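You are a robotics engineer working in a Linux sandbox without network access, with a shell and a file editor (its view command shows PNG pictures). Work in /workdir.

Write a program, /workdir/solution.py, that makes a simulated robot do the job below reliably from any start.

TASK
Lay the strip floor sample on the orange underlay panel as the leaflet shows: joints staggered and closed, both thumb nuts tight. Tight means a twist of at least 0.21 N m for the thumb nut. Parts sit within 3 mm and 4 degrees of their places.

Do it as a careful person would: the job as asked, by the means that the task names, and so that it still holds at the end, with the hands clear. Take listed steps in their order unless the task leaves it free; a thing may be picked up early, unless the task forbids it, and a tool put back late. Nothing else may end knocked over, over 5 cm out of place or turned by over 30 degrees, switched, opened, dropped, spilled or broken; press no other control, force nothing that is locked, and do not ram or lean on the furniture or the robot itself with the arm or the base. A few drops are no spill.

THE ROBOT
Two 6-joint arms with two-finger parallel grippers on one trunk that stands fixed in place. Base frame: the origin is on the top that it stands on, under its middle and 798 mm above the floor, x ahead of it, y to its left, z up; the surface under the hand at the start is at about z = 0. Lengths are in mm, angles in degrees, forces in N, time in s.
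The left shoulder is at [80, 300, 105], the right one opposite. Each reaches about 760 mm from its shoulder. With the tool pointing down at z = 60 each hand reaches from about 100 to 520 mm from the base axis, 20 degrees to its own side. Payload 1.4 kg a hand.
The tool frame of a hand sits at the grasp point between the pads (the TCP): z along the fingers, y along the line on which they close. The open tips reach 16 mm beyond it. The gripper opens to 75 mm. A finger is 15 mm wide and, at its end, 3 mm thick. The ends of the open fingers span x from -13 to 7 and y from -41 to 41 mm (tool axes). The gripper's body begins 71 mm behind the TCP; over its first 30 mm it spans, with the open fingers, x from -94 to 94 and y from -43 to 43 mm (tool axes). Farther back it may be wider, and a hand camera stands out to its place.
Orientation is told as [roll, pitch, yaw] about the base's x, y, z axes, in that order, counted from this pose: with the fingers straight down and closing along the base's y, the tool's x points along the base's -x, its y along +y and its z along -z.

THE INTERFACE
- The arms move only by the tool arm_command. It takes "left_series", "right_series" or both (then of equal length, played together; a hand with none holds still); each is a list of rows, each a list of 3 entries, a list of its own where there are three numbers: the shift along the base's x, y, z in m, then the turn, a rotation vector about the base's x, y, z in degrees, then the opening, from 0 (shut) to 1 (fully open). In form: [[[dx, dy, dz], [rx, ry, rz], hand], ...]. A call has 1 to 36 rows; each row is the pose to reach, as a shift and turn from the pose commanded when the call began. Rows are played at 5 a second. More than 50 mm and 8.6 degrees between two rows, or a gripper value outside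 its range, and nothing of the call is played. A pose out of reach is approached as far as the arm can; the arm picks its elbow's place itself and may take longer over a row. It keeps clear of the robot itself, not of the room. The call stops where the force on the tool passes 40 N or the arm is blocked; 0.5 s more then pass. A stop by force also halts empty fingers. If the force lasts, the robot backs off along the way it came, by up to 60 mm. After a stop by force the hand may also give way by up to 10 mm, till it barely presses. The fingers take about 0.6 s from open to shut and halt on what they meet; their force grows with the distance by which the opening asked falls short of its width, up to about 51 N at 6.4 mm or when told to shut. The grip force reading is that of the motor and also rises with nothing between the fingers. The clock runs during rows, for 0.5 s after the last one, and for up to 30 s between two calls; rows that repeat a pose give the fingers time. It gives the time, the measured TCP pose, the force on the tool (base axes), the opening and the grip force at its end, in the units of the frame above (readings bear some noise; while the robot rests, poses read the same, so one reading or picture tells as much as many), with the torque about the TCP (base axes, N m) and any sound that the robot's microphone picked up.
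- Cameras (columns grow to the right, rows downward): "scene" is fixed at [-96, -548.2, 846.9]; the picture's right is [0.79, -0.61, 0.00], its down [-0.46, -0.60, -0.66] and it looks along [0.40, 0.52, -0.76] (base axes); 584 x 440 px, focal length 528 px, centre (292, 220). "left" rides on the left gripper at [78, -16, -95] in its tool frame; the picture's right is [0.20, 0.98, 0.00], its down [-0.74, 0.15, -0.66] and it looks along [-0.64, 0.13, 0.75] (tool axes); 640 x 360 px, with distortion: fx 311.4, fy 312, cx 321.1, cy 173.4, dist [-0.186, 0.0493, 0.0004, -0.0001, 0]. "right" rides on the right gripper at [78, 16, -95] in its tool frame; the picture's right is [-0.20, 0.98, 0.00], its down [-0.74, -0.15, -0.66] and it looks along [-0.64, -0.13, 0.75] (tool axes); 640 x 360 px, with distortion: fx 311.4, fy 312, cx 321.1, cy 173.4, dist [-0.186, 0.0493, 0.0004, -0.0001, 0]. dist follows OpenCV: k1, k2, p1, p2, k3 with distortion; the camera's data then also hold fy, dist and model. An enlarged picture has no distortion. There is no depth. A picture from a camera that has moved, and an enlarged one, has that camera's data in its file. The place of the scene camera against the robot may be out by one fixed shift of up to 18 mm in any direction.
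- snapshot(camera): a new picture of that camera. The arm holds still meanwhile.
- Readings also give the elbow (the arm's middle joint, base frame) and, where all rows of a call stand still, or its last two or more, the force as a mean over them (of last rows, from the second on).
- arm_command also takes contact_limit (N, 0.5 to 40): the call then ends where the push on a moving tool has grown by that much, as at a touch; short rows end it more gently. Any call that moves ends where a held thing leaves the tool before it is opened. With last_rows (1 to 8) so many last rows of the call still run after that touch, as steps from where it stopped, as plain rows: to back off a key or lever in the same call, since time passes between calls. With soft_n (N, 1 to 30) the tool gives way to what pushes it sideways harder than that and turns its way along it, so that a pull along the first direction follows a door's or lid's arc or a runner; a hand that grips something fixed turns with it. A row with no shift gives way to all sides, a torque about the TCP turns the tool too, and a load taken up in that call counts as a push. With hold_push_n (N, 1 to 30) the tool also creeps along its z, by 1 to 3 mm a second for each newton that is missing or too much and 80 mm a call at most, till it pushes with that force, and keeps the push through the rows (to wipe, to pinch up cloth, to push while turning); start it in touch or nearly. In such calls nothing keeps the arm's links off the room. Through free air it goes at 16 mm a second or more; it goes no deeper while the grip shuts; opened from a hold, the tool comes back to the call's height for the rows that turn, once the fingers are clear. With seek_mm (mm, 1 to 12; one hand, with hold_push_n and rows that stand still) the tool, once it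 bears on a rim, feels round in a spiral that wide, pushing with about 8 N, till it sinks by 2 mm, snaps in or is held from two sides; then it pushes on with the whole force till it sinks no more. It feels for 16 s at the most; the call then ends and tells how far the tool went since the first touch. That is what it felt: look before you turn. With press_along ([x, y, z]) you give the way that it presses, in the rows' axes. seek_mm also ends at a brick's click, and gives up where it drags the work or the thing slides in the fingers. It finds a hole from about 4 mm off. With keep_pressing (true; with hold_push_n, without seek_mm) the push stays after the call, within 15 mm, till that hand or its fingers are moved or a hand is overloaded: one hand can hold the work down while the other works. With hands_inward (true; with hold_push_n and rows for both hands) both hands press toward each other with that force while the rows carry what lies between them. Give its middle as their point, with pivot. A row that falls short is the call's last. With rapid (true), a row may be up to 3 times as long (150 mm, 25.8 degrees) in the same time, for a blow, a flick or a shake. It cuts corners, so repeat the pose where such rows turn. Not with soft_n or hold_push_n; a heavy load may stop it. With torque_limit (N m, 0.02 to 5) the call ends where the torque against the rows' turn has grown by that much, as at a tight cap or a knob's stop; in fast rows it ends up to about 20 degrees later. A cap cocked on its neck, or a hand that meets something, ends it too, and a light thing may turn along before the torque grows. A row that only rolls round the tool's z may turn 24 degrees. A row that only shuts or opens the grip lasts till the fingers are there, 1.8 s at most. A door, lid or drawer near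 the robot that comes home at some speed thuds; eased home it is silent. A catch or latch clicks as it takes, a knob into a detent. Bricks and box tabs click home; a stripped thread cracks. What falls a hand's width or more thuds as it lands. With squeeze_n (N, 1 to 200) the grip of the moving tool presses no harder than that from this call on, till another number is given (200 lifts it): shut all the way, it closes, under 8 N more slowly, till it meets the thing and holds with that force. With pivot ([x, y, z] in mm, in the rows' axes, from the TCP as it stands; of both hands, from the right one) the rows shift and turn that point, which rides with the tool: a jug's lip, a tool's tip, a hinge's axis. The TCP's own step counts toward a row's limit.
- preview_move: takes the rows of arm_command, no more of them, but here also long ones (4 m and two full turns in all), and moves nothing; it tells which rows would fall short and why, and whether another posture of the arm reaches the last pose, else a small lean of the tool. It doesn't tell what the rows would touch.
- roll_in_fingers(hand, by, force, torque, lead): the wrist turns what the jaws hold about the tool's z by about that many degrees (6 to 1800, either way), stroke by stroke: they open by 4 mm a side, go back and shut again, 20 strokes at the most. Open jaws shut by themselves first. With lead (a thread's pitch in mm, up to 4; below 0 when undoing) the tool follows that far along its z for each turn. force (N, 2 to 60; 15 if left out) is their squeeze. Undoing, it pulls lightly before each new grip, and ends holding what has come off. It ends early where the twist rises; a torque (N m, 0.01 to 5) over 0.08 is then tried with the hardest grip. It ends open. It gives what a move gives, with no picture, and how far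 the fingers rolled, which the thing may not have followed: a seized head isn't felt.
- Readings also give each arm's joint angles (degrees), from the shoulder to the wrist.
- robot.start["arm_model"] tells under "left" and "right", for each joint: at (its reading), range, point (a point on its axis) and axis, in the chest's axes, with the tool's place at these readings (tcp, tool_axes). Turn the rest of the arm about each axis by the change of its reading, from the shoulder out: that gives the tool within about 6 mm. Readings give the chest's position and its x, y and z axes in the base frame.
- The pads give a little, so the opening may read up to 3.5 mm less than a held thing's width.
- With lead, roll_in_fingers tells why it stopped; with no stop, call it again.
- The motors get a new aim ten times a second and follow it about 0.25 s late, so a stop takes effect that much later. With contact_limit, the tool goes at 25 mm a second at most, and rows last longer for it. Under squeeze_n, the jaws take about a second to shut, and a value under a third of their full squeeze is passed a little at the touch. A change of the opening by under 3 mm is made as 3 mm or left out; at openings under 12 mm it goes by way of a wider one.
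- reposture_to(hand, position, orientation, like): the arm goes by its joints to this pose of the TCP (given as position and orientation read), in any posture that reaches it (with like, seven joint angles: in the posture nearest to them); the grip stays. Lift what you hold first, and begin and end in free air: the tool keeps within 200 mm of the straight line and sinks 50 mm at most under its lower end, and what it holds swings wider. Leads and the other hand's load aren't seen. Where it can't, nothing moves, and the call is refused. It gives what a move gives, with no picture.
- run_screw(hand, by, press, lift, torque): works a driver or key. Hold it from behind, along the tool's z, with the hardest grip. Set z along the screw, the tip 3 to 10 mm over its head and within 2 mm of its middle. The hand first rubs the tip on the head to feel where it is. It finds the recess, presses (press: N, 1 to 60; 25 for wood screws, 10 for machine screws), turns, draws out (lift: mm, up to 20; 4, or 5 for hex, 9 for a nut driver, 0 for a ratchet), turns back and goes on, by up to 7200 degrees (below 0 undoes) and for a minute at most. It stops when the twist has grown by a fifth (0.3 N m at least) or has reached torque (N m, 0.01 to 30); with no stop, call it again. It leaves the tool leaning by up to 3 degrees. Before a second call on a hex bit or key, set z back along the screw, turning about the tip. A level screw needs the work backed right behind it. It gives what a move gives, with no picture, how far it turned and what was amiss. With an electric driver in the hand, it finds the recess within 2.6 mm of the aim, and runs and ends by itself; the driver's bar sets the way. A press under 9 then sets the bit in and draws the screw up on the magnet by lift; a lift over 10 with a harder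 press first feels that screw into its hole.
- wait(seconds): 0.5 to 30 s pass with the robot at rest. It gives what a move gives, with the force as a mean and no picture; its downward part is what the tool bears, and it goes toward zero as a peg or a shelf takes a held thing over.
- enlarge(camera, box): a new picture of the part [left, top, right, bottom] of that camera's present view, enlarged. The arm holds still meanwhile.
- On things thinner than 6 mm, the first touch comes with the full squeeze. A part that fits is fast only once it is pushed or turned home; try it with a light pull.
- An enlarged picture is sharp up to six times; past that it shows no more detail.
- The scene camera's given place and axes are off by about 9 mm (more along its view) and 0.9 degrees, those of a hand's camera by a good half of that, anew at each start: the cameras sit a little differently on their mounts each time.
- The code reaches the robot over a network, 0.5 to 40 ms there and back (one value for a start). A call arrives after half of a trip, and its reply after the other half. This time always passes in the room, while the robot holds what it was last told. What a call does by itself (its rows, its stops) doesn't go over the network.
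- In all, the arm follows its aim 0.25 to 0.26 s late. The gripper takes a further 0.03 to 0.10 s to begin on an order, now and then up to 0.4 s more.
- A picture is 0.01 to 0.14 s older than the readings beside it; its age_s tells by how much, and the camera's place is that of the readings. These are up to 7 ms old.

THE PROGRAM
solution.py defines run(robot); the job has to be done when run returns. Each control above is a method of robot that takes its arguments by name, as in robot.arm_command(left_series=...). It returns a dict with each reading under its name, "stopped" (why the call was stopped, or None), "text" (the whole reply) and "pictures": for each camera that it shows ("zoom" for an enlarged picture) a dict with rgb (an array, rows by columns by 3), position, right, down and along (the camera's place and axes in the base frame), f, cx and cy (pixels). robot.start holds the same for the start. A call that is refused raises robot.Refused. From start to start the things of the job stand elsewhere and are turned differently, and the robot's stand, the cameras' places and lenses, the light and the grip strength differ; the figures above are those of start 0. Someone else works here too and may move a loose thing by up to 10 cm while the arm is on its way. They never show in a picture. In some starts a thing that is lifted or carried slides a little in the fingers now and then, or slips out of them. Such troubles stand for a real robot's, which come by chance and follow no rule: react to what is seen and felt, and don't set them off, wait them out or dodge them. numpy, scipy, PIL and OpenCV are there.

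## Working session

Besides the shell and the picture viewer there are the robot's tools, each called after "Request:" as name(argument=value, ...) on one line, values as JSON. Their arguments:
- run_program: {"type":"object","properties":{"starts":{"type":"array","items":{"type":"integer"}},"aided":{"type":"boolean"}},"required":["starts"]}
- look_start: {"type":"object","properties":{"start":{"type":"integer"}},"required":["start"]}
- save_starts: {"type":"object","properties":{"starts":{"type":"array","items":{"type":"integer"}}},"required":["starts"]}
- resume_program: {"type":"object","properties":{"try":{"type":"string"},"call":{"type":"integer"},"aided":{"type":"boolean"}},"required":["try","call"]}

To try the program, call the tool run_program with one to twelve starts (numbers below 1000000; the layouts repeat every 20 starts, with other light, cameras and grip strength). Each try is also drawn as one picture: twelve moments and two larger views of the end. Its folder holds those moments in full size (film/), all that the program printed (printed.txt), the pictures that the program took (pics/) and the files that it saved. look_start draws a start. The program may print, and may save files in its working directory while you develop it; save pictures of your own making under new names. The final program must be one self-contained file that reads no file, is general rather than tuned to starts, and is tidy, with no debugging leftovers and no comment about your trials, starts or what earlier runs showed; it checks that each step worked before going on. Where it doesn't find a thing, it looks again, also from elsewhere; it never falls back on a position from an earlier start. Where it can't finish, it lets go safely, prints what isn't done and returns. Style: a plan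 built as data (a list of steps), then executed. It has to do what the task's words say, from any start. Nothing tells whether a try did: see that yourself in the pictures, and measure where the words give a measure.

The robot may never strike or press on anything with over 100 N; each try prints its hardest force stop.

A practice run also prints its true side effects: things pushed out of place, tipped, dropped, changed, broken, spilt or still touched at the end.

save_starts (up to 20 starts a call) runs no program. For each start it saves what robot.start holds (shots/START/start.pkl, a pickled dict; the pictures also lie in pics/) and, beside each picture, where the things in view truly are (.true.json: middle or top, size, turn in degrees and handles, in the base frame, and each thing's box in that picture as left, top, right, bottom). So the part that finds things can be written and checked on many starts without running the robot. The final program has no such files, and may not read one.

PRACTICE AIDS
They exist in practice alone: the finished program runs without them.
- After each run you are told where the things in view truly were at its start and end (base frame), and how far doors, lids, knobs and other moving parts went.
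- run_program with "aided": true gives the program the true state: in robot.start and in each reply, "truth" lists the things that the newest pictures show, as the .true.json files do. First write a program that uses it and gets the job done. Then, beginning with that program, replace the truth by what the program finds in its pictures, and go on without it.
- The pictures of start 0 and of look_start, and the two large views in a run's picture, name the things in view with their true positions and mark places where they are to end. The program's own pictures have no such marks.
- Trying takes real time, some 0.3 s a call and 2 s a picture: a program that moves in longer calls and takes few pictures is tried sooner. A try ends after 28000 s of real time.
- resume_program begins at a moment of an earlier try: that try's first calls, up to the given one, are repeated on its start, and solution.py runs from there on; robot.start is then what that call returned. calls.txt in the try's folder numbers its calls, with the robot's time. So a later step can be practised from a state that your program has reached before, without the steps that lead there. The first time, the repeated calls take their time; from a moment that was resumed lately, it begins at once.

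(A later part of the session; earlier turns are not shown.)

```bash
cd /workdir; cat src/s3*.py
```

```text
# ---------------------------------------------------------------- pictures and edge fitting

FEATURES = np.array([[1 / 3, 0.8, -0.8], [1 / 3, 0.0, 1.6], [1 / 3, -0.8, -0.8]], np.float32)


class View:
    """A picture with its camera's pose and the part of it that the fingers cover."""

    def __init__(self, picture, pose):
        self.rgb = np.ascontiguousarray(picture["rgb"], np.uint8)
        self.focal = np.array([picture["f"], picture.get("fy") or picture["f"]], float)
        self.middle = np.array([picture["cx"], picture["cy"]], float) - 0.5
        self.bend = np.array(picture.get("dist", np.zeros(5)), float)
        self.size = np.array(self.rgb.shape[1::-1])
        self.pose = pose
        self.covered = np.zeros(self.rgb.shape[:2], np.uint8)

    @property
    def eye(self):
        return self.pose[:3, 3]

    def lens(self, local):
        """The pixels of points that are given in the camera's frame."""
        flat_ = np.clip(local[..., :2] / np.maximum(local[..., 2:], 1), -1.7, 1.7)
        r2 = (flat_ ** 2).sum(-1, keepdims=True)
        k1, k2, p1, p2, k3 = self.bend
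        skew = 2 * flat_[..., :1] * flat_[..., 1:] * (p1, p2) + (r2 + 2 * flat_ ** 2) * (p2, p1)
        return (flat_ * (1 + r2 * (k1 + r2 * (k2 + r2 * k3))) + skew) * self.focal + self.middle

    def pixels(self, points):
        return self.lens(apply(inv(self.pose), points))

    def cover(self, hulls, margin):
        """Marks what convex bodies, given in the camera's frame, hide."""
        self.covered[:] = 0
        for hull in (hull for hull in hulls if hull[:, Z].max() > 20):
            outline = cv2.convexHull(np.round(self.lens(hull)).astype(np.int32))
            cv2.fillConvexPoly(self.covered, outline, 1)
            cv2.polylines(self.covered, [outline], True, 1, max(1, int(2 * margin * self.focal[0] / 110)))

    def shows(self, pixels, border=3):
        inside = ((pixels > border) & (pixels < self.size - 1 - border)).all(-1)
        at = np.clip(pixels, 0, self.size - 1).astype(int)
        return inside & (self.covered[at[..., 1], at[..., 0]] == 0)

    def colours(self, pixels):
        """The colours at a two-dimensional array of pixels."""
        return cv2.remap(self.rgb, pixels.astype(np.float32), None, cv2.INTER_LINEAR,
                         borderMode=cv2.BORDER_REPLICATE).astype(np.float32)


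def hidden(eye, points, faces):
    """Which points lie behind one of the parallelograms (corner, side, side)."""
    corner, u, v = faces[:, 0], faces[:, 1], faces[:, 2]
    normal = np.cross(u, v)
    area = (normal ** 2).sum(1, keepdims=True)
    rays, offset = points - eye, eye - corner
    share = -(offset * normal).sum(1) / (rays @ normal.T + 1e-9)
    hit = (share > 0) & (share < 1 - 0.6 / norm(rays)[:, None])
    for axis in (np.cross(v, normal) / area, np.cross(normal, u) / area):
        along = (offset * axis).sum(1) + share * (rays @ axis.T)
        hit &= (along > 0) & (along < 1)
    return hit.any(1)


def visible_edges(thing, view, others):
    """The numbers of the thing's edge points that the view shows, and which are on its outline."""
    shape = thing.shape
    facing = (unit(apply(inv(thing.pose), view.eye) - shape.points) * shape.normals).sum(-1)
    outline = (facing[0] > 0) != (facing[1] > 0)
    points = apply(thing.pose, shape.points)
    shown = np.where(shape.outline_only, outline, facing.max(0) > 0.02) & view.shows(view.pixels(points))
    index = np.flatnonzero(shown)
    if len(index):
        ray = thing.centre - view.eye
        faces = [thing.faces]
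        for other in others:
            to_other = other.centre - view.eye
            nearest_on_ray = ray * np.clip(to_other @ ray / (ray @ ray), 0, 1)
            if norm(to_other - nearest_on_ray) < other.shape.radius + shape.radius:
                faces.append(other.faces)
        index = index[~hidden(view.eye, points[index], np.concatenate(faces))]
    return index, outline[index]


class Probe:
    """Short lines across a thing's visible edges, and the edges that the pictures have on them.

    Offsets along a line count in its own unit, a little over a pixel. The rows of slope tell how
    far each edge moves along its line for a twist of the thing in its own frame.
    """

    def __init__(self, thing, views, others):
        self.lines = []
        columns = [(np.zeros((0, 6)), np.zeros(0), np.zeros(0, int), np.zeros(0, int))]
        for number, view in enumerate(views):
            index, outline = visible_edges(thing, view, others)
            local, to_camera = thing.shape.points[index], inv(view.pose) @ thing.pose
            pixels = view.lens(apply(to_camera, local))
            moves = np.stack([view.lens(apply(to_camera, local + axis * 0.01)) - pixels
                              for axis in np.eye(3)], -1) * 100
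            along = (moves @ thing.shape.steps[index][..., None])[..., 0]
            size = np.hypot(1, 0.25 * view.focal[0] / apply(to_camera, local)[:, Z])[:, None]
            across = unit(along)[:, ::-1] * (1, -1)
            pull = (across[:, None] @ moves)[:, 0] / size
            keep = norm(along) > 0.8
            if keep.any():
                self.lines.append((view, pixels[keep], along[keep], (across * size)[keep]))
                columns.append((np.c_[pull, np.cross(local, pull) * RAD][keep], np.where(outline, 1, 0.7)[keep],
                                index[keep], np.full(keep.sum(), number)))
        self.slope, self.weight, self.index, self.view = (np.concatenate(part) for part in zip(*columns))

    def read(self, reach):
        """Finds the peaks of contrast within that reach: their offsets and their strengths, 0 to 1."""
        offsets = np.arange(-reach - 1.5, reach + 1.6, 0.5)[:, None]
        colours = np.concatenate([
            sum(view.colours((pixels + along * share)[:, None] + across[:, None] * offsets)
                for share in (-0.36, -0.12, 0.12, 0.36))
            for view, pixels, along, across in self.lines]) / 4
        self.dazzled = colours[:, np.abs(offsets[:, 0]) <= 2].min((1, 2)) > 228
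        profiles = colours @ FEATURES
        brightness = (profiles[:, 4:, 0] + profiles[:, :-4, 0]) / 2 + 25
        contrast = norm(profiles[:, 4:] - profiles[:, :-4])
        before, here, after = contrast[:, :-2], contrast[:, 1:-1], contrast[:, 2:]
        nudge = np.clip((before - after) / np.minimum(2 * (before + after - 2 * here), -1e-6), -0.5, 0.5)
        level = (here / brightness[:, 1:-1]) ** 2
        self.reach = reach
        self.offset = offsets[3:-3, 0] + nudge / 2
        self.strength = np.where((here >= before) & (here > after), level / (level + 0.06 ** 2), 0)
        return self

    def match(self, width, moved=0):
        """For each line the best peak near the model's edge: its offset and its worth."""
        worth = self.strength * np.exp(-((self.offset - np.reshape(moved, (-1, 1))) / width) ** 2 / 2)
        best = np.arange(len(worth)), worth.argmax(1)
        return self.offset[best], worth[best]

    def search(self, spread, effort):
        """The twist, likely under that covariance, that lays the most edges on peaks."""
        random = np.random.default_rng(0)
        root = np.linalg.cholesky(spread)
        slope = (self.slope @ root).astype(np.float32)
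        count, length = self.strength.shape
        stiffness = slope.T @ slope / count
        best = None
        for width, trials in ((3, 1500), (2, 600), (1.2, 400), (0.8, 300)):
            trials = int(trials * effort)
            reward = np.zeros((count, length), np.float32)
            for lag in range(-int(width * 4), int(width * 4) + 1):
                reward = np.maximum(reward, np.roll(self.strength, lag, 1) * np.exp(-(lag / 2 / width) ** 2 / 2))
            reward = (reward - reward.mean(1, keepdims=True)) * self.weight[:, None]
            reward[:, [0, -1]] = 0
            for share in (1, 0.7, 0.4):
                if best is None:
                    tried = np.r_[np.zeros((1, 6)), random.standard_normal((2 * trials, 6)) * 0.9]
                else:
                    jump = np.linalg.cholesky(np.linalg.inv(stiffness / (width * share) ** 2 + 4 * np.eye(6)))
                    parents = best[(random.random(trials) ** 2 * len(best)).astype(int)]
                    tried = np.r_[best, parents + random.standard_normal((trials, 6)) @ jump.T]
                at = np.clip((tried.astype(np.float32) @ slope.T + self.reach) * 2 + 0.5, 0, length - 1)
                total = reward.ravel()[at.astype(np.int32) + np.arange(count, dtype=np.int32) * length].sum(1)
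                best = tried[np.argsort((tried ** 2).sum(1) - total)[:int(12 * width)]]
        return root @ best[0]


def fit(thing, views, spread, others=(), effort=1.0):
    """Moves the thing onto the edges in the views, and scores the match from 0 to 1.

    spread holds the standard deviations, or the covariance, of its pose in its own frame. The
    thing also gets the scores of its two ends, and what the pictures alone tell of its pose, as
    an information matrix.
    """
    spread = np.array(spread, float)
    spread = np.diag(spread ** 2) if spread.ndim == 1 else spread
    others = [other for other in others if other is not thing]
    start, prior, wide = thing.pose, np.linalg.inv(spread), spread
    thing.score, thing.ends, thing.seen, thing.information = 0.0, [0.0], 0, np.zeros((6, 6))
    for stage in ("wide", "narrow", "fine", "final"):
        probe = Probe(thing, views, others)
        if len(probe.slope) < 12:
            return thing
        reach = 3 * np.percentile(np.sqrt((probe.slope @ wide * probe.slope).sum(1)), 80)
        if stage == "wide" or (stage == "narrow" and reach > 4):
            reach = int(np.clip(reach, 5, 45 if stage == "wide" else 9))
            step, wide = probe.read(reach).search(wide, effort), wide * 0.1
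        else:
            probe.read(4)
            so_far, step = untwist(inv(start) @ thing.pose), np.zeros(6)
            for width in (1.4, 1.0, 0.8) if stage != "final" else (0.8, 0.7):
                offset, worth = probe.match(width, probe.slope @ step)
                weight = worth / 0.7 ** 2
                thing.information = probe.slope.T @ (probe.slope * weight[:, None])
                step = np.linalg.solve(thing.information + prior, probe.slope.T @ (weight * offset) - prior @ so_far)
        thing.pose = thing.pose @ twist(step)
    worth = probe.match(0.9, probe.slope @ step)[1]
    weight = np.where(probe.dazzled, 0.1, probe.weight)
    thing.score, thing.seen = np.average(worth, weights=weight), len(worth)
    along = thing.shape.points[probe.index, X] / thing.shape.high[X]
    thing.ends = [(worth[end] @ weight[end] + 1) / (weight[end].sum() + 3) for end in (along < -0.98, along > 0.98)]
    return thing


def level_spread(pose, across, up, tilt, yaw):
    """The covariance, in a thing's own frame, for deviations that are given in the table's axes."""
    axes = np.kron(np.eye(2), pose[:3, :3])
    return axes.T @ np.diag(np.array([across, across, up, tilt, tilt, yaw], float) ** 2) @ axes


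def best_views(thing, views, count):
    """The views that show the thing best."""
    def worth(view):
        ray = view.eye - thing.centre
        shown = view.shows(view.pixels(apply(thing.pose, thing.shape.points[::5]))).mean()
        return shown * view.focal[0] * np.sqrt(max(ray[Z], 0) / norm(ray)) / norm(ray)

    ranked = sorted(((worth(view), number) for number, view in enumerate(views)), reverse=True)
    return [views[number] for value, number in ranked[:count] if value > 0.08]


class Overhead:
    """A part of the table as a raster, on which views are drawn as if seen from straight above."""

    def __init__(self, low, high, cell):
        self.low, self.cell = np.array(low[:2], float), cell
        self.xs, self.ys = np.meshgrid(np.arange(low[0], high[0], cell), np.arange(low[1], high[1], cell))

    def points(self, z):
        return np.stack([self.xs, self.ys, np.full(self.xs.shape, z)], -1)

    def picture(self, view, z):
        """The view's colours on the plane at that height, and where it shows that plane."""
        pixels = view.pixels(self.points(z))
        return view.colours(pixels), view.shows(pixels)

    def layers(self, views, z):
        """For each view the window of the raster that it sees steeply, its colours and their weights."""
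        for view in views:
            height = view.eye[Z] - z
            low = np.maximum((view.eye[:2] - 1.2 * height - self.low) / self.cell, 0).astype(int)
            high = np.maximum((view.eye[:2] + 1.2 * height - self.low) / self.cell, 0).astype(int)
            window = np.s_[low[1]:high[1], low[0]:high[0]]
            points = self.points(z)[window]
            if min(points.shape) >= 3:
                pixels, distance = view.pixels(points), norm(points - view.eye)
                shown = cv2.erode(view.shows(pixels).astype(np.uint8), np.ones((3, 3)))
                yield window, view.colours(pixels), shown * (height / distance) ** 3 * np.minimum(400 / distance, 1.3) ** 2

    def blend(self, views, z, feature):
        """The mean of a feature of red, green and blue on the plane at that height; nan where nothing shows it."""
        total, weights = np.zeros(self.xs.shape), np.zeros(self.xs.shape)
        for window, colours, weight in self.layers(views, z):
            total[window] += weight * feature(*np.moveaxis(colours + 5, -1, 0))
            weights[window] += weight
        return total / np.where(weights > 0.02, weights, np.nan)

    def edges(self, views, heights):
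        """The edges on which the views agree at one of the heights, as strength times exp(2i angle)."""
        best = np.zeros(self.xs.shape, complex)
        for z in heights:
            total, weights = np.zeros(self.xs.shape, complex), np.full(self.xs.shape, 0.25)
            for window, colours, weight in self.layers(views, z):
                features = colours @ FEATURES
                slopes = cv2.Sobel(features, -1, 1, 0) + 1j * cv2.Sobel(features, -1, 0, 1)
                tensor = (slopes ** 2).sum(-1) / (4 * features[..., 0] + 100) ** 2
                total[window] += weight * tensor / (np.abs(tensor) + 0.15 ** 2)
                weights[window] += weight
            best = np.where(np.abs(total / weights) > np.abs(best), total / weights, best)
        return best

    def under(self, thing, margin):
        """The cells under a level thing."""
        local = np.abs(apply(inv(thing.pose), self.points(0)) - thing.shape.centre)[..., :2]
        return (local < (thing.shape.high - thing.shape.centre)[:2] + margin).all(-1)

    def stamp(self, size, yaw, margin=4):
        """For the cells round the middle of a rectangle, how far they lie beyond its ends and its sides."""
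        reach = int((np.hypot(*size) / 2 + margin) / self.cell)
        steps = np.arange(-reach, reach + 1) * self.cell
        local = apply(spin(Z, -yaw), np.stack([*np.meshgrid(steps, steps), np.zeros((len(steps),) * 2)], -1))
        return np.abs(local[..., X]) - size[0] / 2, np.abs(local[..., Y]) - size[1] / 2

    def mean(self, values, weights):
        return cv2.filter2D(values.astype(np.float32), -1, (weights / weights.sum()).astype(np.float32),
                            borderType=cv2.BORDER_CONSTANT)

    def filled(self, merit, size, yaw):
        """The mean merit within a rectangle round each cell."""
        return self.mean(merit, np.clip(0.5 - np.maximum(*self.stamp(size, yaw)) / self.cell, 0, 1))

    def stands_out(self, values, size, yaw, gap):
        """How far the values within a rectangle round each cell exceed those beyond a gap round it."""
        beyond, known = np.maximum(*self.stamp(size, yaw, gap + 10)), ~np.isnan(values)
        inner, outer = (self.mean(np.nan_to_num(values), zone) / np.maximum(self.mean(known, zone), 1e-3)
                        for zone in (beyond < 0, (beyond > gap) & (beyond < gap + 10)))
        return (inner - outer) * (self.mean(known, beyond < gap + 10) > 0.7)

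    def outlined(self, edges, size, yaw):
        """How well the edges draw a rectangle round each cell."""
        ends, sides = self.stamp(size, yaw)
        across = (edges * np.exp(-2j * yaw * RAD)).real
        return (0.4 * self.mean(across, np.exp(-(ends / 1.8) ** 2) * (sides < 0))
                - 0.6 * self.mean(across, np.exp(-(sides / 2.2) ** 2) * (ends < 0)))

    def peaks(self, rating, yaws, count=1, allowed=True, apart=(22, 22)):
        """The best places and yaws by a rating that gives a map for each yaw: rows of merit, x, y, yaw."""
        best, turned = np.full(self.xs.shape, -9.0), np.zeros(self.xs.shape)
        for yaw in yaws:
            merit = np.where(allowed, rating(yaw), -9)
            turned, best = np.where(merit > best, yaw, turned), np.maximum(best, merit)
        found = []
        for _ in range(count):
            at = np.unravel_index(best.argmax(), best.shape)
            found.append((best[at], self.xs[at], self.ys[at], turned[at]))
            local = apply(inv(flat(self.xs[at], self.ys[at], 0, turned[at])), self.points(0))
            best[norm(local[..., :2] / apart) < 1] = -9
        return found
```

```bash
cd /workdir; cat src/s4*.py
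```

```text
# ---------------------------------------------------------------- arms

FULL_OPENING = 75.0
LOWEST_JOINTS = np.array([-148, -88, 22, -88, -88, -118.0])
HIGHEST_JOINTS = np.array([148, 118, 150, 88, 88, 118.0])
FINGERS_DOWN = spin(Y, 180)
# Link masses (kg) and their places, from the upper arm outward.
MASSES = [(1.5, (0, 0, 132)), (1.0, (120, 0, 55)), (0.45, (60, 0, 0)), (0.4, (20, 0, 0)), (0.8, (70, 0, -15))]
# What the readings leave out, as usual values and standard deviations: the joints' offsets, the
# camera's mount, the arm's foot, and the give of the joints in degrees per N m.
USUAL_ERRORS = np.array([0] * 12 + [0, 0, 0, 0, -1, 0] + [0, 0, 0, 0.25, 0.45, 0])
ERROR_SPREAD = np.array([2, 1.2, 1.2, 3, 2.5, 3] + [3.5, 3.5, 5.5, 0.35, 0.35, 0.35] + [4, 4, 4, 0.4, 0.5, 0.3]
                        + [0.01, 0.07, 0.1, 0.15, 0.15, 0.2])
# A dying shake of the joints, which leaves each in the middle of its friction's dead band.
SHAKE = np.outer((-1.0) ** np.arange(9) * np.linspace(1, 0, 9), (0.3, 0.5, -0.7, 0.6, 0.4, 0.4))
# A finger's sections: z, the x of its back edge, and its thickness.
FINGER = np.array([(-71, -60, 14), (-56, -60, 27), (-22, -38, 12), (-2, -24, 5), (9, -13, 3.6), (16, -5, 3)])
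FINGER_FRONT = 7.0


def finger_points(low, high, gap):
    """Points on the faces of the finger on the +y side, with its pad at y = 0."""
    rows = []
    for z in spaced(low, high, gap):
        back, thickness = (np.interp(z, FINGER[:, 0], FINGER[:, column]) for column in (1, 2))
        rows.append(grid(spaced(back, FINGER_FRONT, gap), (0, thickness), [z]))
    return np.concatenate(rows)


def both_fingers(points, opening):
    points = points + (0, opening / 2, 0)
    return np.r_[points, points * (1, -1, 1)]


def joined(postures):
    """Finely spaced joint angles that lead through the postures."""
    pieces = [np.linspace(a, b, int(np.abs(b - a).max() / 1.5) + 2)[1:] for a, b in zip(postures, postures[1:])]
    return np.concatenate([postures[:1]] + pieces)


FINGER_ENDS, FINGER_ROOTS = finger_points(-22, 16, 3.8), finger_points(-71, -28, 11)
GRIPPER_BODY = np.r_[grid(spaced(-94, 94, 13), spaced(-43, 43, 13), [-71]),
                     grid(spaced(-94, 100, 25), (-58, 58), (-101, -125)),
                     grid((-94, 100), spaced(-58, 58, 25), (-101, -125))]
BALL = unit(grid((-1, 0, 1), (-1, 0, 1), (-1, 0, 1))) * 50


class Arm:
    """One arm: its geometry, the errors of its readings, and the calls that move it."""

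    def __init__(self, robot, name):
        self.robot, self.name = robot, name
        self.side = 1 if name == "left" else -1
        self.foot = shift(60, 300 * self.side, 0)
        self.mount = shift(78, -16 * self.side, -95) @ spin(Z, 90 - 11.7 * self.side) @ spin(X, -41.03)
        self.errors, self.calibrated = USUAL_ERRORS, False
        self.drift = np.eye(4)
        self.load, self.grip_width = None, 0.0
        self.opening = FULL_OPENING
        self.take_note(robot.start)
        self.aim = self.q

    def links(self, q):
        """The frames of the six joints and of the tool, as the readings count them."""
        offsets = [self.foot @ shift(z=105), shift(20), shift(z=264) @ spin(Y, -90), shift(245, 0, 60), shift(74),
                   np.eye(4)]
        frames = [np.eye(4)]
        for offset, axis, angle in zip(offsets, (Z, Y, Y, Y, Z, X), np.moveaxis(q, -1, 0)):
            frames.append(frames[-1] @ offset @ spin(axis, angle))
        return frames[1:] + [frames[-1] @ shift(166.3, 0, -44) @ spin(Y, 90)]

    def read_pose(self, q):
        return self.links(q)[-1]

    def read_joints(self, pose):
        """The joint angles for a tool pose as it is read; far beyond the limits if out of reach."""
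        wrist = apply(pose, (-44, 0, -166.3)) - apply(self.foot, (0, 0, 105))
        azimuth = np.arctan2(wrist[..., Y], wrist[..., X])
        hand = spin(Z, -azimuth / RAD) @ pose @ spin(Y, -90)
        pitch = np.arctan2(-hand[..., 2, 0], hand[..., 0, 0])
        out = np.hypot(wrist[..., X], wrist[..., Y]) - 20 - 74 * np.cos(pitch)
        up = wrist[..., Z] + 74 * np.sin(pitch)
        upper, fore, span = 264, np.hypot(245, 60), np.hypot(out, up)
        cosine = (upper ** 2 + span ** 2 - fore ** 2) / (2 * upper * span)
        shoulder = np.arctan2(out, up) - np.arccos(np.clip(cosine, -1, 1))
        forearm = np.arctan2(60, 245) - np.arctan2(up - upper * np.cos(shoulder), out - upper * np.sin(shoulder))
        q = np.stack([azimuth, shoulder, forearm - shoulder + np.pi / 2, pitch - forearm,
                      np.arcsin(np.clip(hand[..., 1, 0], -1, 1)), np.arctan2(-hand[..., 1, 2], hand[..., 1, 1])], -1)
        return np.where(np.abs(cosine)[..., None] > 1, 999, q / RAD)

    def weights(self, q):
        """The torques of gravity on the joints, in N m."""
        frames = self.links(q)
        moments = [mass * apply(frame, place) for frame, (mass, place) in zip(frames[1:], MASSES)]
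        torques = [np.zeros(np.shape(q)[:-1])]
        for j, axis in enumerate((Y, Y, Y, Z, X)):
            frame = frames[j + 1]
            lever = sum(moments[j:]) - sum(mass for mass, _ in MASSES[j:]) * frame[..., :3, 3]
            torques.append((lever[..., X] * frame[..., Y, axis] - lever[..., Y] * frame[..., X, axis]) * 9.81e-3)
        return np.stack(torques, -1)

    def tool(self, q, errors=None):
        """Where the tool truly is at these readings; drift is what the last close look added."""
        errors = self.errors if errors is None else errors
        true_joints = q + errors[..., :6] + errors[..., 18:] * self.weights(q)
        return self.drift @ self.foot @ twist(errors[..., 12:18]) @ inv(self.foot) @ self.read_pose(true_joints)

    def camera_in_tool(self, errors=None):
        return self.mount @ twist((self.errors if errors is None else errors)[..., 6:12])

    def camera(self, q, errors=None):
        return self.tool(q, errors) @ self.camera_in_tool(errors)

    def joints(self, pose):
        """The readings at which the tool truly has this pose."""
        foot = self.drift @ self.foot @ twist(self.errors[12:18]) @ inv(self.foot)
        q = self.read_joints(inv(foot) @ pose) - self.errors[:6]
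        return q - self.errors[18:] * self.weights(q)

    def leeway(self, q):
        """The least distance of a joint from its limit."""
        true = q + self.errors[:6]
        return np.minimum(np.minimum(q, true + 2) - LOWEST_JOINTS, HIGHEST_JOINTS - np.maximum(q, true - 2)).min(-1)

    def raised(self, q, height):
        """Joint angles that lift the tool by that much, leaning it as little as its reach allows."""
        pose, lean = self.tool(q), np.array([0, 3, 6, 10, 15, 20, 27, 35, -5, -10, -20])
        axis = (np.sin(q[0] * RAD), -np.cos(q[0] * RAD), 0)
        options = self.joints(stepped(pose, np.c_[np.tile((0, 0, height), (len(lean), 1)), lean[:, None] * axis]))
        usable = self.leeway(options) > min(3, self.leeway(q) - 0.5)
        return options[usable.argmax()] if usable.any() else q

    def bones(self, q):
        """The middles of balls that together hold the arm and its hand."""
        frames = self.links(q + self.errors[:6])
        spots = [(1, [(0, 0, 60), (0, 0, 160)]), (2, [(0, 0, 0), (80, 0, 50), (160, 0, 60)]), (3, [(0, 0, 0)]),
                 (4, [(0, 0, 0)]), (6, [(-44, 0, -110), (10, 0, -105), (60, 0, -105), (-15, 0, -35)])]
        return np.concatenate([apply(frames[link], places) for link, places in spots], -2)

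    def limbs(self, q):
        """Points round the arm from its elbow to its hand."""
        points = self.bones(q)[..., 3:8, None, :] + BALL[::2]
        return points.reshape(np.shape(q)[:-1] + (points.shape[-3] * points.shape[-2], 3))

    def hand_hulls(self):
        """The convex pieces of the fingers and of their slide, in the tool's frame."""
        pieces = [finger_points(low, high, 100) for low, high in zip(FINGER[:-1, 0], FINGER[1:, 0])]
        hulls = [half for piece in pieces for half in np.split(both_fingers(piece, self.width), 2)]
        return hulls + [grid((-70, -5), (y, y + 22), (-56, -101)) for y in np.arange(-66, 66, 22)]

    def load_hulls(self):
        if not self.load:
            return []
        low, high = self.load.shape.low, self.load.shape.high
        cuts = spaced(low[X], high[X], 20)
        return [apply(self.load.pose, grid(xs, *zip(low[1:], high[1:]))) for xs in zip(cuts, cuts[1:])]

    def blinds(self, with_load=True):
        """The pieces of the hand and of its load that its own camera sees, in that camera's frame."""
        return [apply(inv(self.camera_in_tool()), hull) for hull in self.hand_hulls() + with_load * self.load_hulls()]

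    # -- calls

    def take_note(self, reply):
        roll, pitch, yaw = reply[self.name + "_orientation"]
        pose = shift(*reply[self.name + "_position"]) @ spin(Z, yaw) @ spin(Y, pitch) @ spin(X, roll) @ FINGERS_DOWN
        self.q = self.read_joints(pose)
        self.width = reply[self.name + "_width"]
        self.reply = reply

    @property
    def pose(self):
        return self.tool(self.q)

    def play(self, joints, openings=None, **options):
        """Sends the arm through rows of joint angles, and tells what stopped it, if anything."""
        openings = np.broadcast_to(self.opening if openings is None else openings, len(joints))
        for first in range(0, len(joints), 36):
            batch = joints[first:first + 36]
            steps = between(self.read_pose(self.aim), self.read_pose(batch))
            rows = [[(step[:3] / 1000).tolist(), step[3:].tolist(), float(opening / FULL_OPENING)]
                    for step, opening in zip(steps, openings[first:])]
            self.take_note(self.robot.arm_command(**{self.name + "_series": rows}, **options))
            self.aim = self.q if self.reply["stopped"] else batch[-1]
            dev.motion(self, batch, options)  #dev
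            if self.load and self.width < self.grip_width - 6:
                name, self.load = self.load.shape.name, None
                raise Trouble("the %s slipped out of the fingers" % name)
            if self.reply["stopped"]:
                return self.reply["stopped"]
        return None

    def rows(self, path, speed, turn_rate=40.0):
        """Rows that go along finely spaced joint angles at a speed in mm/s."""
        poses = self.read_pose(path)
        steps = between(poses[:-1], poses[1:])
        rows = np.r_[0, np.cumsum(np.maximum(norm(steps[:, :3]) / speed, norm(steps[:, 3:]) / turn_rate)) * 5]
        marks = np.linspace(0, rows[-1], int(rows[-1]) + 2)[1:]
        return np.stack([np.interp(marks, rows, column) for column in path.T], -1)

    def follow(self, *legs, speed=220.0, ending=np.zeros((0, 6))):
        """Goes along paths of joint angles, with a pause between them, and then through offsets from the end."""
        rows = np.array([self.aim])
        for leg in legs:
            rows = np.r_[rows, self.rows(np.r_[rows[-1:], leg], speed), leg[-1:]]
        stopped = self.play(np.r_[rows[1:-1], rows[-1] + ending])
        if stopped:
            raise Trouble("the %s arm was stopped: %s" % (self.name, stopped))

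    def line(self, start, goal):
        """The joint angles on the straight way between two true poses."""
        step = between(start, goal)
        shares = np.linspace(0, 1, int(max(norm(step[:3]) / 3, norm(step[3:]) / 2)) + 2)
        path = self.joints(stepped(start, shares[:, None] * step))
        if self.leeway(path).min() < min(-1, self.leeway(self.q) - 1):
            raise Trouble("the way is out of the %s arm's reach" % self.name)
        return path

    def glide(self, goal, speed=70.0, shake=0.0):
        """Takes the tool straight to a true pose, and returns by how much it misses it."""
        self.follow(self.line(self.pose, goal)[1:], speed=speed, ending=SHAKE * shake if shake else SHAKE[-1:])
        dev.say('   glide', self.name, between(self.pose, goal), self.reply[self.name + '_wrist_force'])  #dev
        return between(self.pose, goal)

    def settle(self, goal, tolerance=0.5, speed=70.0):
        """Glides to a true pose in free air, and learns from the miss where the motors aim; returns the miss."""
        miss = self.glide(goal, speed, 1)
        for last in (False, False, False, True):
            if norm(miss[:3]) > 6:
                break
            self.aim = (self.aim + self.q) / 2
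            if last or norm(miss[:3]) < tolerance:
                break
            self.follow([self.joints(goal)], speed=speed, ending=SHAKE)
            miss = between(self.pose, goal)
            dev.say('   settle', self.name, miss)  #dev
        return miss

    def lift(self, height):
        self.follow(joined([self.q, self.raised(self.q, height)]), speed=90)

    def jaws(self, opening, **options):
        self.opening = min(opening, FULL_OPENING)
        self.play(np.tile(self.aim, (2, 1)), **options)

    def anchor(self, q):
        """Goes to joint angles by a call that names the pose outright, so that the aim is known."""
        pose = self.read_pose(q)
        angles = Rotation.from_matrix((pose @ inv(FINGERS_DOWN))[:3, :3]).as_euler("xyz", degrees=True)
        self.take_note(self.robot.reposture_to(hand=self.name, position=pose[:3, 3].tolist(),
                                               orientation=angles.tolist()))
        self.aim = q
```

```bash
cd /workdir; cat src/s5*.py
```

```text
# ---------------------------------------------------------------- the work place

class Ground:
    """The height of whatever stands on the table, in cells of a millimetre."""

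    LOW, HIGH = np.array([-150, -850]), np.array([850, 850])
    XS, YS = np.arange(LOW[0], HIGH[0])[:, None], np.arange(LOW[1], HIGH[1])[None]

    def __init__(self, things, bare=False, least=0):
        """Unless the ground is bare, what lies away from the things of the job is taken to be tall."""
        heights = np.zeros(self.HIGH - self.LOW, np.float32)
        if not bare:
            self.assume(heights, things)
        for thing in things:
            for box in thing.shape.boxes:
                self.draw(heights, apply(thing.pose, box), thing.pose[:3, :3])
        self.maps = {0: np.maximum(heights, least)}

    def assume(self, heights, things):
        known = {thing.shape: thing for thing in things}
        heights[:] = 55
        for thing in things:
            margin = {BOARD: (120, 100, 0), LEAFLET: 0}.get(thing.shape, 45)
            outline = apply(thing.pose, grid(*zip(thing.shape.low - margin, thing.shape.high + margin)))
            cv2.fillConvexPoly(heights, cv2.convexHull(np.array([self.cell(point) for point in outline])), 0)
        if LEAFLET not in known:
            foot = known[BOARD].pose[X, 3] + 205 if BOARD in known else 530
            np.maximum(heights, np.clip((self.XS - foot) * 2.3, 0, 280), out=heights, casting="unsafe")
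        heights[np.hypot(self.XS - 60, np.abs(self.YS) - 300) < 40] = 170
        heights[np.hypot(self.XS, self.YS) < 55] = 1000

    def cell(self, point):
        return tuple(int(v) for v in np.round(point[:2] - self.LOW)[::-1])

    def draw(self, heights, corners, axes):
        low = np.clip(np.floor(corners[:, :2].min(0)).astype(int) - self.LOW, 0, heights.shape)
        high = np.clip(np.ceil(corners[:, :2].max(0)).astype(int) + 1 - self.LOW, 0, heights.shape)
        patch = heights[low[0]:high[0], low[1]:high[1]]
        if not patch.size:
            return
        inside = np.zeros(patch.shape, np.uint8)
        outline = np.round(corners[:, :2] - self.LOW - low)[:, ::-1].astype(np.int32)
        cv2.fillConvexPoly(inside, cv2.convexHull(outline), 1)
        xs, ys = self.XS[low[0]:high[0]], self.YS[:, low[1]:high[1]]
        top = np.full(patch.shape, corners[:, Z].max())
        for normal in np.r_[axes.T, -axes.T]:
            if normal[Z] > 0.2:
                top = np.minimum(top, ((corners @ normal).max() - normal[X] * xs - normal[Y] * ys) / normal[Z])
        np.maximum(patch, top * inside, out=patch)

    def heights(self, points, margin=0):
        """The height of the tallest thing within the margin of each point."""
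        if margin not in self.maps:
            square = round(margin * 0.41)
            grown = cv2.dilate(self.maps[0], np.ones((2 * square + 1,) * 2, np.uint8))
            cross = cv2.getStructuringElement(cv2.MORPH_CROSS, (3, 3))
            self.maps[margin] = cv2.dilate(grown, cross, iterations=margin - square)
        at = np.clip(points[..., :2] - self.LOW + 0.5, 0, self.HIGH - self.LOW - 1).astype(np.int32)
        return self.maps[margin][at[..., 0], at[..., 1]]

    def room(self, points, margin):
        """The least height of a list of points over everything that lies within the margin."""
        return (points[..., Z] - self.heights(points, margin)).min(-1)


class Cell:
    """The robot and what is known about the table before it."""

    HIGH_POSTURE = np.array([-8, 88, 62.0])

    def __init__(self, robot):
        self.robot, self.mishaps = robot, (Trouble, robot.Refused, np.linalg.LinAlgError)
        self.arms = [Arm(robot, "left"), Arm(robot, "right")]
        self.panel = self.board = self.leaflet = None
        self.parts, self.laid, self.disproved = [], [], []
        self.sure, self.setbacks = False, 0
        self.random = np.random.default_rng(0)
        self.chart = None

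    def other(self, arm):
        return self.arms[arm is self.arms[0]]

    def fixtures(self):
        return [thing for thing in (self.panel, self.board, self.leaflet) if thing]

    def things(self):
        return self.fixtures() + self.parts + self.laid

    def ground(self):
        """The height map as things stand now; while their places are in doubt, all of it is tall."""
        key = self.sure, np.round([thing.pose for thing in self.things()], 1).tobytes()
        if self.chart is None or self.chart[0] != key:
            self.chart = key, Ground(self.things(), least=0 if self.sure else 90)
        return self.chart[1]

    def ground_without(self, part, more=()):
        """The height map with the part lifted off, and with more things."""
        sunk = Thing(part.shape, shift(z=-200) @ part.pose)
        return Ground([sunk if thing is part else thing for thing in self.things()] + list(more))

    def on_panel(self, part):
        return np.abs(apply(inv(self.panel.pose), part.centre)[:2]).max() < 128

    def give_up(self, part, reason):
        """Takes a part off the list of those whose places are known."""
        self.parts.remove(part)
        self.disproved.append(part)
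        raise Trouble(reason % part.shape.name)

    def move_panel(self, pose):
        """Takes note of where the panel is, with all that lies on it."""
        change = levelled(pose, BOARD_TOP) @ inv(self.panel.pose)
        riding = [part for part in self.parts if self.on_panel(part)]
        for thing in [self.panel] + self.laid + riding:
            thing.pose = change @ thing.pose

    # -- moving

    def headroom(self, arm, q, margin=18):
        """How high the arm, its hand and what it holds stay over everything near."""
        points = np.r_[both_fingers(np.r_[FINGER_ENDS[::9], FINGER_ROOTS[::3]], arm.width), GRIPPER_BODY[::2]]
        if arm.load:
            shape = arm.load.shape
            outline = grid(*(spaced(low, high, 20) for low, high in zip(shape.low, shape.high)))
            points = np.r_[points, apply(arm.load.pose, outline)]
        return self.ground().room(np.concatenate([apply(arm.tool(q), points), arm.limbs(q)], -2), margin)

    def gap(self, arm, q, other_q=None):
        """How far the arm keeps from the other one."""
        other = self.other(arm)
        theirs = other.bones(other.q if other_q is None else other_q)
        return norm(arm.bones(q)[..., None, :] - theirs[..., None, :, :]).min((-1, -2)) - 125

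    def ascents(self, arm, q):
        """The ways straight up from a posture that touch nothing, each longer than the one before."""
        steps = [q] + [arm.raised(q, height) for height in (15, 30, 50, 75, 105, 140)]
        least = min(self.headroom(arm, q, 4), 12) - 3
        ways = (joined(steps[:count + 1]) for count in range(len(steps)))
        return list(itertools.takewhile(lambda way: self.headroom(arm, way, 1).min() > least, ways))

    def route(self, arm, start, goal):
        """The legs of a way from start to goal: straight up, across over everything, and down; or None."""
        ascents = [self.ascents(arm, q) for q in (start, goal)]
        high = [np.r_[q[0], self.HIGH_POSTURE, q[4:]] for q in (start, goal)]
        drawn_in = [np.r_[np.clip(q[0], -40, 40), self.HIGH_POSTURE + (-15, 0, 10), 0, q[5]] for q in (start, goal)]
        least_gap = min(0, self.gap(arm, np.array([start, goal])).min() - 3)
        for margin, wanted in ((18, 24), (9, 18), (5, 12)):
            ups, downs = ([way for way in ways if self.headroom(arm, way[-1], margin) > wanted] for ways in ascents)
            pairs = sorted(itertools.product(ups, downs), key=lambda pair: len(pair[0]) ** 2 + len(pair[1]) ** 2)
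            for stops in ([], high[:1], high[1:], high, drawn_in[:1], drawn_in[1:], drawn_in):
                for up, down in pairs[:6] + pairs[6::4]:
                    across = joined([up[-1]] + stops + [down[-1]])
                    if (self.headroom(arm, across, margin).min() > wanted
                            and self.gap(arm, np.r_[up, across, down]).min() > least_gap):
                        return [leg for leg in (up, across, down[::-1]) if len(leg) > 1]
        return None

    def travel(self, arm, goal, rest=1):
        """Takes the arm through free air to these joint angles, with the other arm out of its way."""
        self.park(self.other(arm))
        legs = self.route(arm, arm.q, goal)
        if legs is None:
            raise Trouble("no free way for the %s arm" % arm.name)
        arm.follow(*legs, ending=np.zeros((rest, 6)))
        if norm(between(arm.read_pose(goal), arm.read_pose(arm.q))[:3]) > 30:
            raise Trouble("the %s arm didn't get through" % arm.name)

    def parking(self, arm):
        return np.r_[55 * arm.side, self.HIGH_POSTURE, 0, 0]

    def parked(self, arm):
        return np.abs(arm.q - self.parking(arm))[:4].max() < 5

    def park(self, arm):
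        if not self.parked(arm):
            arm.drift = np.eye(4)
            legs = self.route(arm, arm.q, np.r_[self.parking(arm)[:5], arm.q[5]])
            if legs is None:
                raise Trouble("the %s arm can't get out of the way" % arm.name)
            arm.follow(*legs)

    # -- looking

    def look(self, arm, at_load=False):
        """A picture from the hand's camera."""
        view = View(self.robot.snapshot(camera=arm.name)["pictures"][arm.name], arm.camera(arm.q))
        view.arm, view.q = arm, arm.q
        view.cover(arm.blinds(not at_load), 2 if arm.calibrated else 6)
        return view

    def blank_view(self, arm):
        """A view that only serves to tell what the hand's camera would show."""
        view = View(self.robot.start["pictures"][arm.name], np.eye(4))
        view.cover(arm.blinds(), 3)
        return view

    def postures(self, arm, count):
        """Random safe postures in which the camera looks down on the table."""
        low, high = (-70, -30, 50, 35, -65, -112), (70, 45, 125, 84, 65, 112)
        q = self.random.uniform(low, high, (count, 6))
        camera = arm.camera(q)
        q = q[(camera[:, Z, Z] < -0.6) & (camera[:, Z, 3] > 200) & (camera[:, X, 3] > 130) & (arm.leeway(q) > 3)]
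        room = np.concatenate([self.headroom(arm, some) for some in np.array_split(q, 8)])
        return q[(room > 45) & (self.gap(arm, q, self.parking(self.other(arm))) > 30)]

    def viewpoints(self, arm, points, near, distance, unlike=()):
        """Safe postures, best first, not far from a given one, in which the camera shows the points steeply."""
        middle = points.mean(0)
        low, high = (-180, 0, 0.75, -180, -20, -15), (180, 58, 1.7, 180, 2, 15)
        azimuth, slant, away, roll, nod, glance = self.random.uniform(low, high, (9000, 6)).T
        cameras = (shift(*middle) @ spin(Z, azimuth) @ spin(Y, slant) @ shift(z=away * distance) @ FINGERS_DOWN
                   @ spin(Z, roll) @ spin(X, nod) @ spin(Y, glance))
        q = arm.joints(cameras @ inv(arm.camera_in_tool()))
        usable = arm.leeway(q) > 3
        usable[usable] = self.gap(arm, q[usable], self.parking(self.other(arm))) > 10
        q, eyes = q[usable], cameras[usable, :3, 3]
        cost = (12 * (1 - self.prospect(arm, q, points)[0].mean(1)) + (np.log(away[usable]) * 4) ** 2
                + 8 * np.maximum(0.88 - np.cos(slant[usable] * RAD), 0) + np.abs(q - near).max(1) / 60)
        for view in unlike:
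            cost += 2 * np.maximum(1 - norm(unit(eyes - middle) - unit(view.eye - middle)) / 0.5, 0)
        best = q[np.argsort(cost)[:200]]
        return best[self.headroom(arm, best) > 25]

    def prospect(self, arm, q, points):
        """Which points the camera would show from each posture, and how far away they would be."""
        view, local = self.blank_view(arm), apply(inv(arm.camera(q)), points)
        return view.shows(view.lens(local), 12), norm(local)

    def tour(self, arm, postures):
        """Gives a picture from each of the postures that can be got to, the nearest first."""
        pending = list(postures)
        while pending:
            q = pending.pop(int(np.argmin([np.abs(q - arm.q).max() for q in pending])))
            if self.route(arm, arm.q, q) is not None:
                self.travel(arm, q, rest=2)
                yield self.look(arm)

    def scan(self, arm, spots, count, earlier=()):
        """Takes that many pictures, chosen so that each spot is seen steeply and more than once."""
        self.park(self.other(arm))
        pool = self.postures(arm, 16000)
        shown, distance = self.prospect(arm, pool, spots)
        height = arm.camera(pool)[:, Z, 3:]
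        worth = shown * np.minimum(1, 330 / distance) * (height / distance) ** 2
        total, chosen = np.zeros(len(spots)), []
        for view in earlier:
            distance = norm(spots - view.eye)
            total += view.shows(view.pixels(spots)) * np.minimum(1, 330 / distance) * (view.eye[Z] / distance) ** 2
        for _ in range(count):
            best = int(np.argmax(np.sqrt(total + worth + 0.05).sum(1)))
            total, worth[best] = total + worth[best], 0
            chosen.append(pool[best])
        return list(self.tour(arm, chosen))


def spot_panel(view):
    """The panel as one picture shows it, found by its orange underlay, or None."""
    overhead = Overhead((120, -480), (680, 480), 5)
    colours, shown = overhead.picture(view, BOARD_TOP + UNDERLAY)
    red, green, blue = np.moveaxis(colours, -1, 0)
    orange = np.where(shown, red - green, 0)
    if shown.sum() < 1500:
        return None
    level = 0.72 * np.percentile(orange[shown], 96)
    merit = np.where(shown, np.clip((orange - level) / 15, -1, 1), 0)
    (mean, x, y, yaw), = overhead.peaks(lambda yaw: overhead.filled(merit, (240, 236), yaw), range(0, 90, 4))
    if mean < 0.3:
        return None
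    tries = []
    for quarter in range(4):
        panel = Thing(PANEL, flat(x, y, BOARD_TOP, yaw + 90 * quarter) @ shift(y=11))
        for spread in ((10, 10, 12, 3, 3, 2.5), (3, 3, 5, 1.5, 1.5, 0.7)):
            fit(panel, [view], spread)
        tries.append(panel)
    tries.sort(key=lambda panel: -panel.score)
    dev.say('spot', round(mean, 2), x, y, yaw, [(round(p.score, 2), p.seen) for p in tries])  #dev
    return tries[0] if tries[0].score > max(0.55, tries[1].score + 0.06) else None


Sighting = collections.namedtuple("Sighting", "view pose weight score")


class Calibration:
    """Finds the errors of both arms' readings, and the panel's pose, from pictures of the panel."""

    COUNT = len(ERROR_SPREAD)
    SPREAD = np.r_[ERROR_SPREAD, ERROR_SPREAD, 200, 200, 100]
    USUAL = np.r_[USUAL_ERRORS, USUAL_ERRORS, 0, 0, 0]
    UNMODELLED = np.diag(np.array([0.6, 0.6, 0.5, 0.15, 0.15, 0.1]) ** 2)

    def __init__(self, cell):
        self.cell, self.sightings = cell, []
        self.state, self.covariance = self.USUAL, np.diag(self.SPREAD ** 2)
        self.first_pose = None

    def panel_pose(self, state):
        return self.first_pose @ flat(state[..., -3], state[..., -2], 0, state[..., -1])

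    def expected(self, arm, q, state):
        """The panel's pose in the camera's frame."""
        first = self.COUNT * self.cell.arms.index(arm)
        return inv(arm.camera(q, state[..., first:first + self.COUNT])) @ self.panel_pose(state)

    def slopes(self, arm, q):
        """How the panel, as seen from each posture, would move in its own frame with the unknowns."""
        nudged = self.expected(arm, q[..., None, :], self.state + np.eye(len(self.state)) * 0.01)
        return np.swapaxes(untwist(inv(self.expected(arm, q, self.state))[..., None, :, :] @ nudged), -1, -2) * 100

    def add(self, view, panel):
        if self.first_pose is None:
            self.first_pose = levelled(panel.pose, BOARD_TOP)
        noise = 2 * np.linalg.inv(panel.information + np.eye(6) * 1e-3) + self.UNMODELLED
        new = Sighting(view, inv(view.pose) @ panel.pose, np.linalg.cholesky(np.linalg.inv(noise)).T, panel.score)
        self.sightings = [sighting for sighting in self.sightings if sighting.view is not view] + [new]
        self.solve()

    def misses(self, state):
        rows = []
        for arm in self.cell.arms:
            own = [(entry.view.q, entry.pose, entry.weight) for entry in self.sightings if entry.view.arm is arm]
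            if own:
                q, seen, weight = (np.array(column) for column in zip(*own))
                miss = untwist(inv(self.expected(arm, q, state[..., None, :])) @ seen)
                rows.append((weight @ miss[..., None])[..., 0])
        return np.concatenate(rows, -2)

    def solve(self):
        """Least squares in which a picture counts the less, the worse it agrees with the rest."""
        for number in range(5):
            miss = self.misses(self.state + np.r_[[0 * self.state], np.eye(len(self.state)) * 0.01])
            trust = 1 / np.sqrt(1 + (miss[0] ** 2).sum(-1, keepdims=True) / 25) if number > 1 else 1
            miss = (miss * trust).reshape(len(miss), -1)
            slope = (miss[1:] - miss[0]).T * 100
            self.covariance = np.linalg.inv(slope.T @ slope + np.diag(self.SPREAD ** -2.0))
            self.state = self.state - self.covariance @ (slope.T @ miss[0] + (self.state - self.USUAL) / self.SPREAD ** 2)
        for number, arm in enumerate(self.cell.arms):
            arm.errors = self.state[number * self.COUNT:(number + 1) * self.COUNT]
        self.cell.panel = Thing(PANEL, self.panel_pose(self.state))

    def knows(self, arm):
        return sum(sighting.view.arm is arm for sighting in self.sightings)

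    def learn(self, view):
        """Looks for the panel where it should be in the view, and learns from where it is."""
        view.pose = view.arm.camera(view.q)
        slope = self.slopes(view.arm, view.q)
        spread = 1.5 * slope @ self.covariance @ slope.T + 4 * self.UNMODELLED
        panel = fit(Thing(PANEL, self.cell.panel.pose), [view], spread, effort=1.5)
        if panel.seen > 110 and panel.score > 0.4:
            fit(panel, [view], (3, 3, 4, 0.9, 0.9, 0.6))
        dev.say('learn', view.arm.name, round(panel.score, 2), panel.seen, untwist(inv(self.cell.panel.pose) @ panel.pose))  #dev
        if panel.seen > 110 and panel.score > 0.62:
            self.add(view, panel)

    def weed(self):
        """Forgets the pictures that disagree with the rest."""
        self.sightings.sort(key=lambda sighting: self.cell.arms.index(sighting.view.arm))
        misses = (self.misses(self.state) ** 2).sum(-1)
        if misses.max() > 40 and len(misses) > 1:
            del self.sightings[int(misses.argmax())]
            self.solve()
            self.weed()

    def start(self, views):
        """Finds the panel in some of one arm's views, beginning with the view that most others bear out."""
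        for view in views:
            view.pose = view.arm.camera(view.q)
        found = [(spot_panel(view), view, view.pose) for view in views]
        found = sorted((entry for entry in found if entry[0]), key=lambda entry: -entry[0].score)
        if self.sightings:
            found = [entry for entry in found if abs(untwist(inv(self.cell.panel.pose) @ entry[0].pose)[5]) < 25]
        before, outcomes = (self.sightings, self.state, self.first_pose), []
        for panel, first, pose in found[:3]:
            self.sightings, self.state, self.first_pose = before
            first.pose = pose
            self.add(first, panel)
            for view in sorted(views, key=lambda view: norm(view.q - first.q))[1:]:
                self.learn(view)
            self.weed()
            merit = sum(sighting.score - 0.6 for sighting in self.sightings)
            outcomes.append((merit, self.sightings, self.state, self.first_pose))
        if outcomes:
            _, self.sightings, self.state, self.first_pose = max(outcomes, key=lambda outcome: outcome[0])
            self.solve()
        return bool(outcomes)

    def refine(self, arm, count):
        """Takes pictures of the panel from the postures that tell most, and returns them."""
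        cell, views = self.cell, []
        pool = cell.postures(arm, 16000)
        rim = grid((-125, 0, 125), (-125, 0, 120), [UNDERLAY])
        shown, distance = cell.prospect(arm, pool, apply(cell.panel.pose, rim))
        pool = pool[(shown.sum(1) >= 6) & (distance[:, 4] < 430)][:250]
        slopes, covariance, chosen = self.slopes(arm, pool), self.covariance, []
        for _ in range(min(count, len(pool))):
            totals = slopes @ covariance @ np.swapaxes(slopes, 1, 2) + 2 * self.UNMODELLED
            best = int(np.argmax(np.linalg.slogdet(totals)[1]))
            gain = covariance @ slopes[best].T
            covariance = covariance - gain @ np.linalg.solve(totals[best], gain.T)
            chosen.append(pool[best])
        for view in cell.tour(arm, chosen):
            self.learn(view)
            self.weed()
            views.append(view)
        return views


def calibrate(cell):
    """Finds the panel and calibrates both arms on it; returns the pictures taken on the way."""
    cell.panel = None
    for arm in cell.arms:
        arm.errors, arm.calibrated = USUAL_ERRORS, False
        arm.follow(joined([arm.q, np.r_[arm.q[0], cell.HIGH_POSTURE, arm.q[4:]]]))
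        arm.anchor(cell.parking(arm))
    calibration, views = Calibration(cell), []
    for arm in cell.arms:
        spots = grid(spaced(130, 680, 50), spaced(-150, 620, 50) * arm.side, [15])
        own = cell.scan(arm, spots, 6)
        views += own
        for _ in range(3):
            if calibration.start(own):
                break
            own = cell.scan(arm, grid(spaced(200, 560, 40), spaced(-300, 300, 40), [15]), 3)
            views += own
        else:
            raise Trouble("the %s camera doesn't find the panel" % arm.name)
        for count in (6, 3, 3):
            if count == 6 or calibration.knows(arm) < 7:
                views += calibration.refine(arm, count)
        if calibration.knows(arm) < 5:
            raise Trouble("the %s arm could not be calibrated" % arm.name)
        arm.calibrated = True
        cell.park(arm)
    for view in views:
        view.cover(view.arm.blinds(), 2)
        calibration.learn(view)
    calibration.weed()
    for view in views:
        view.pose = view.arm.camera(view.q)
    dev.say('misses', (calibration.misses(calibration.state) ** 2).sum(-1), calibration.state)  #dev
    return views
```

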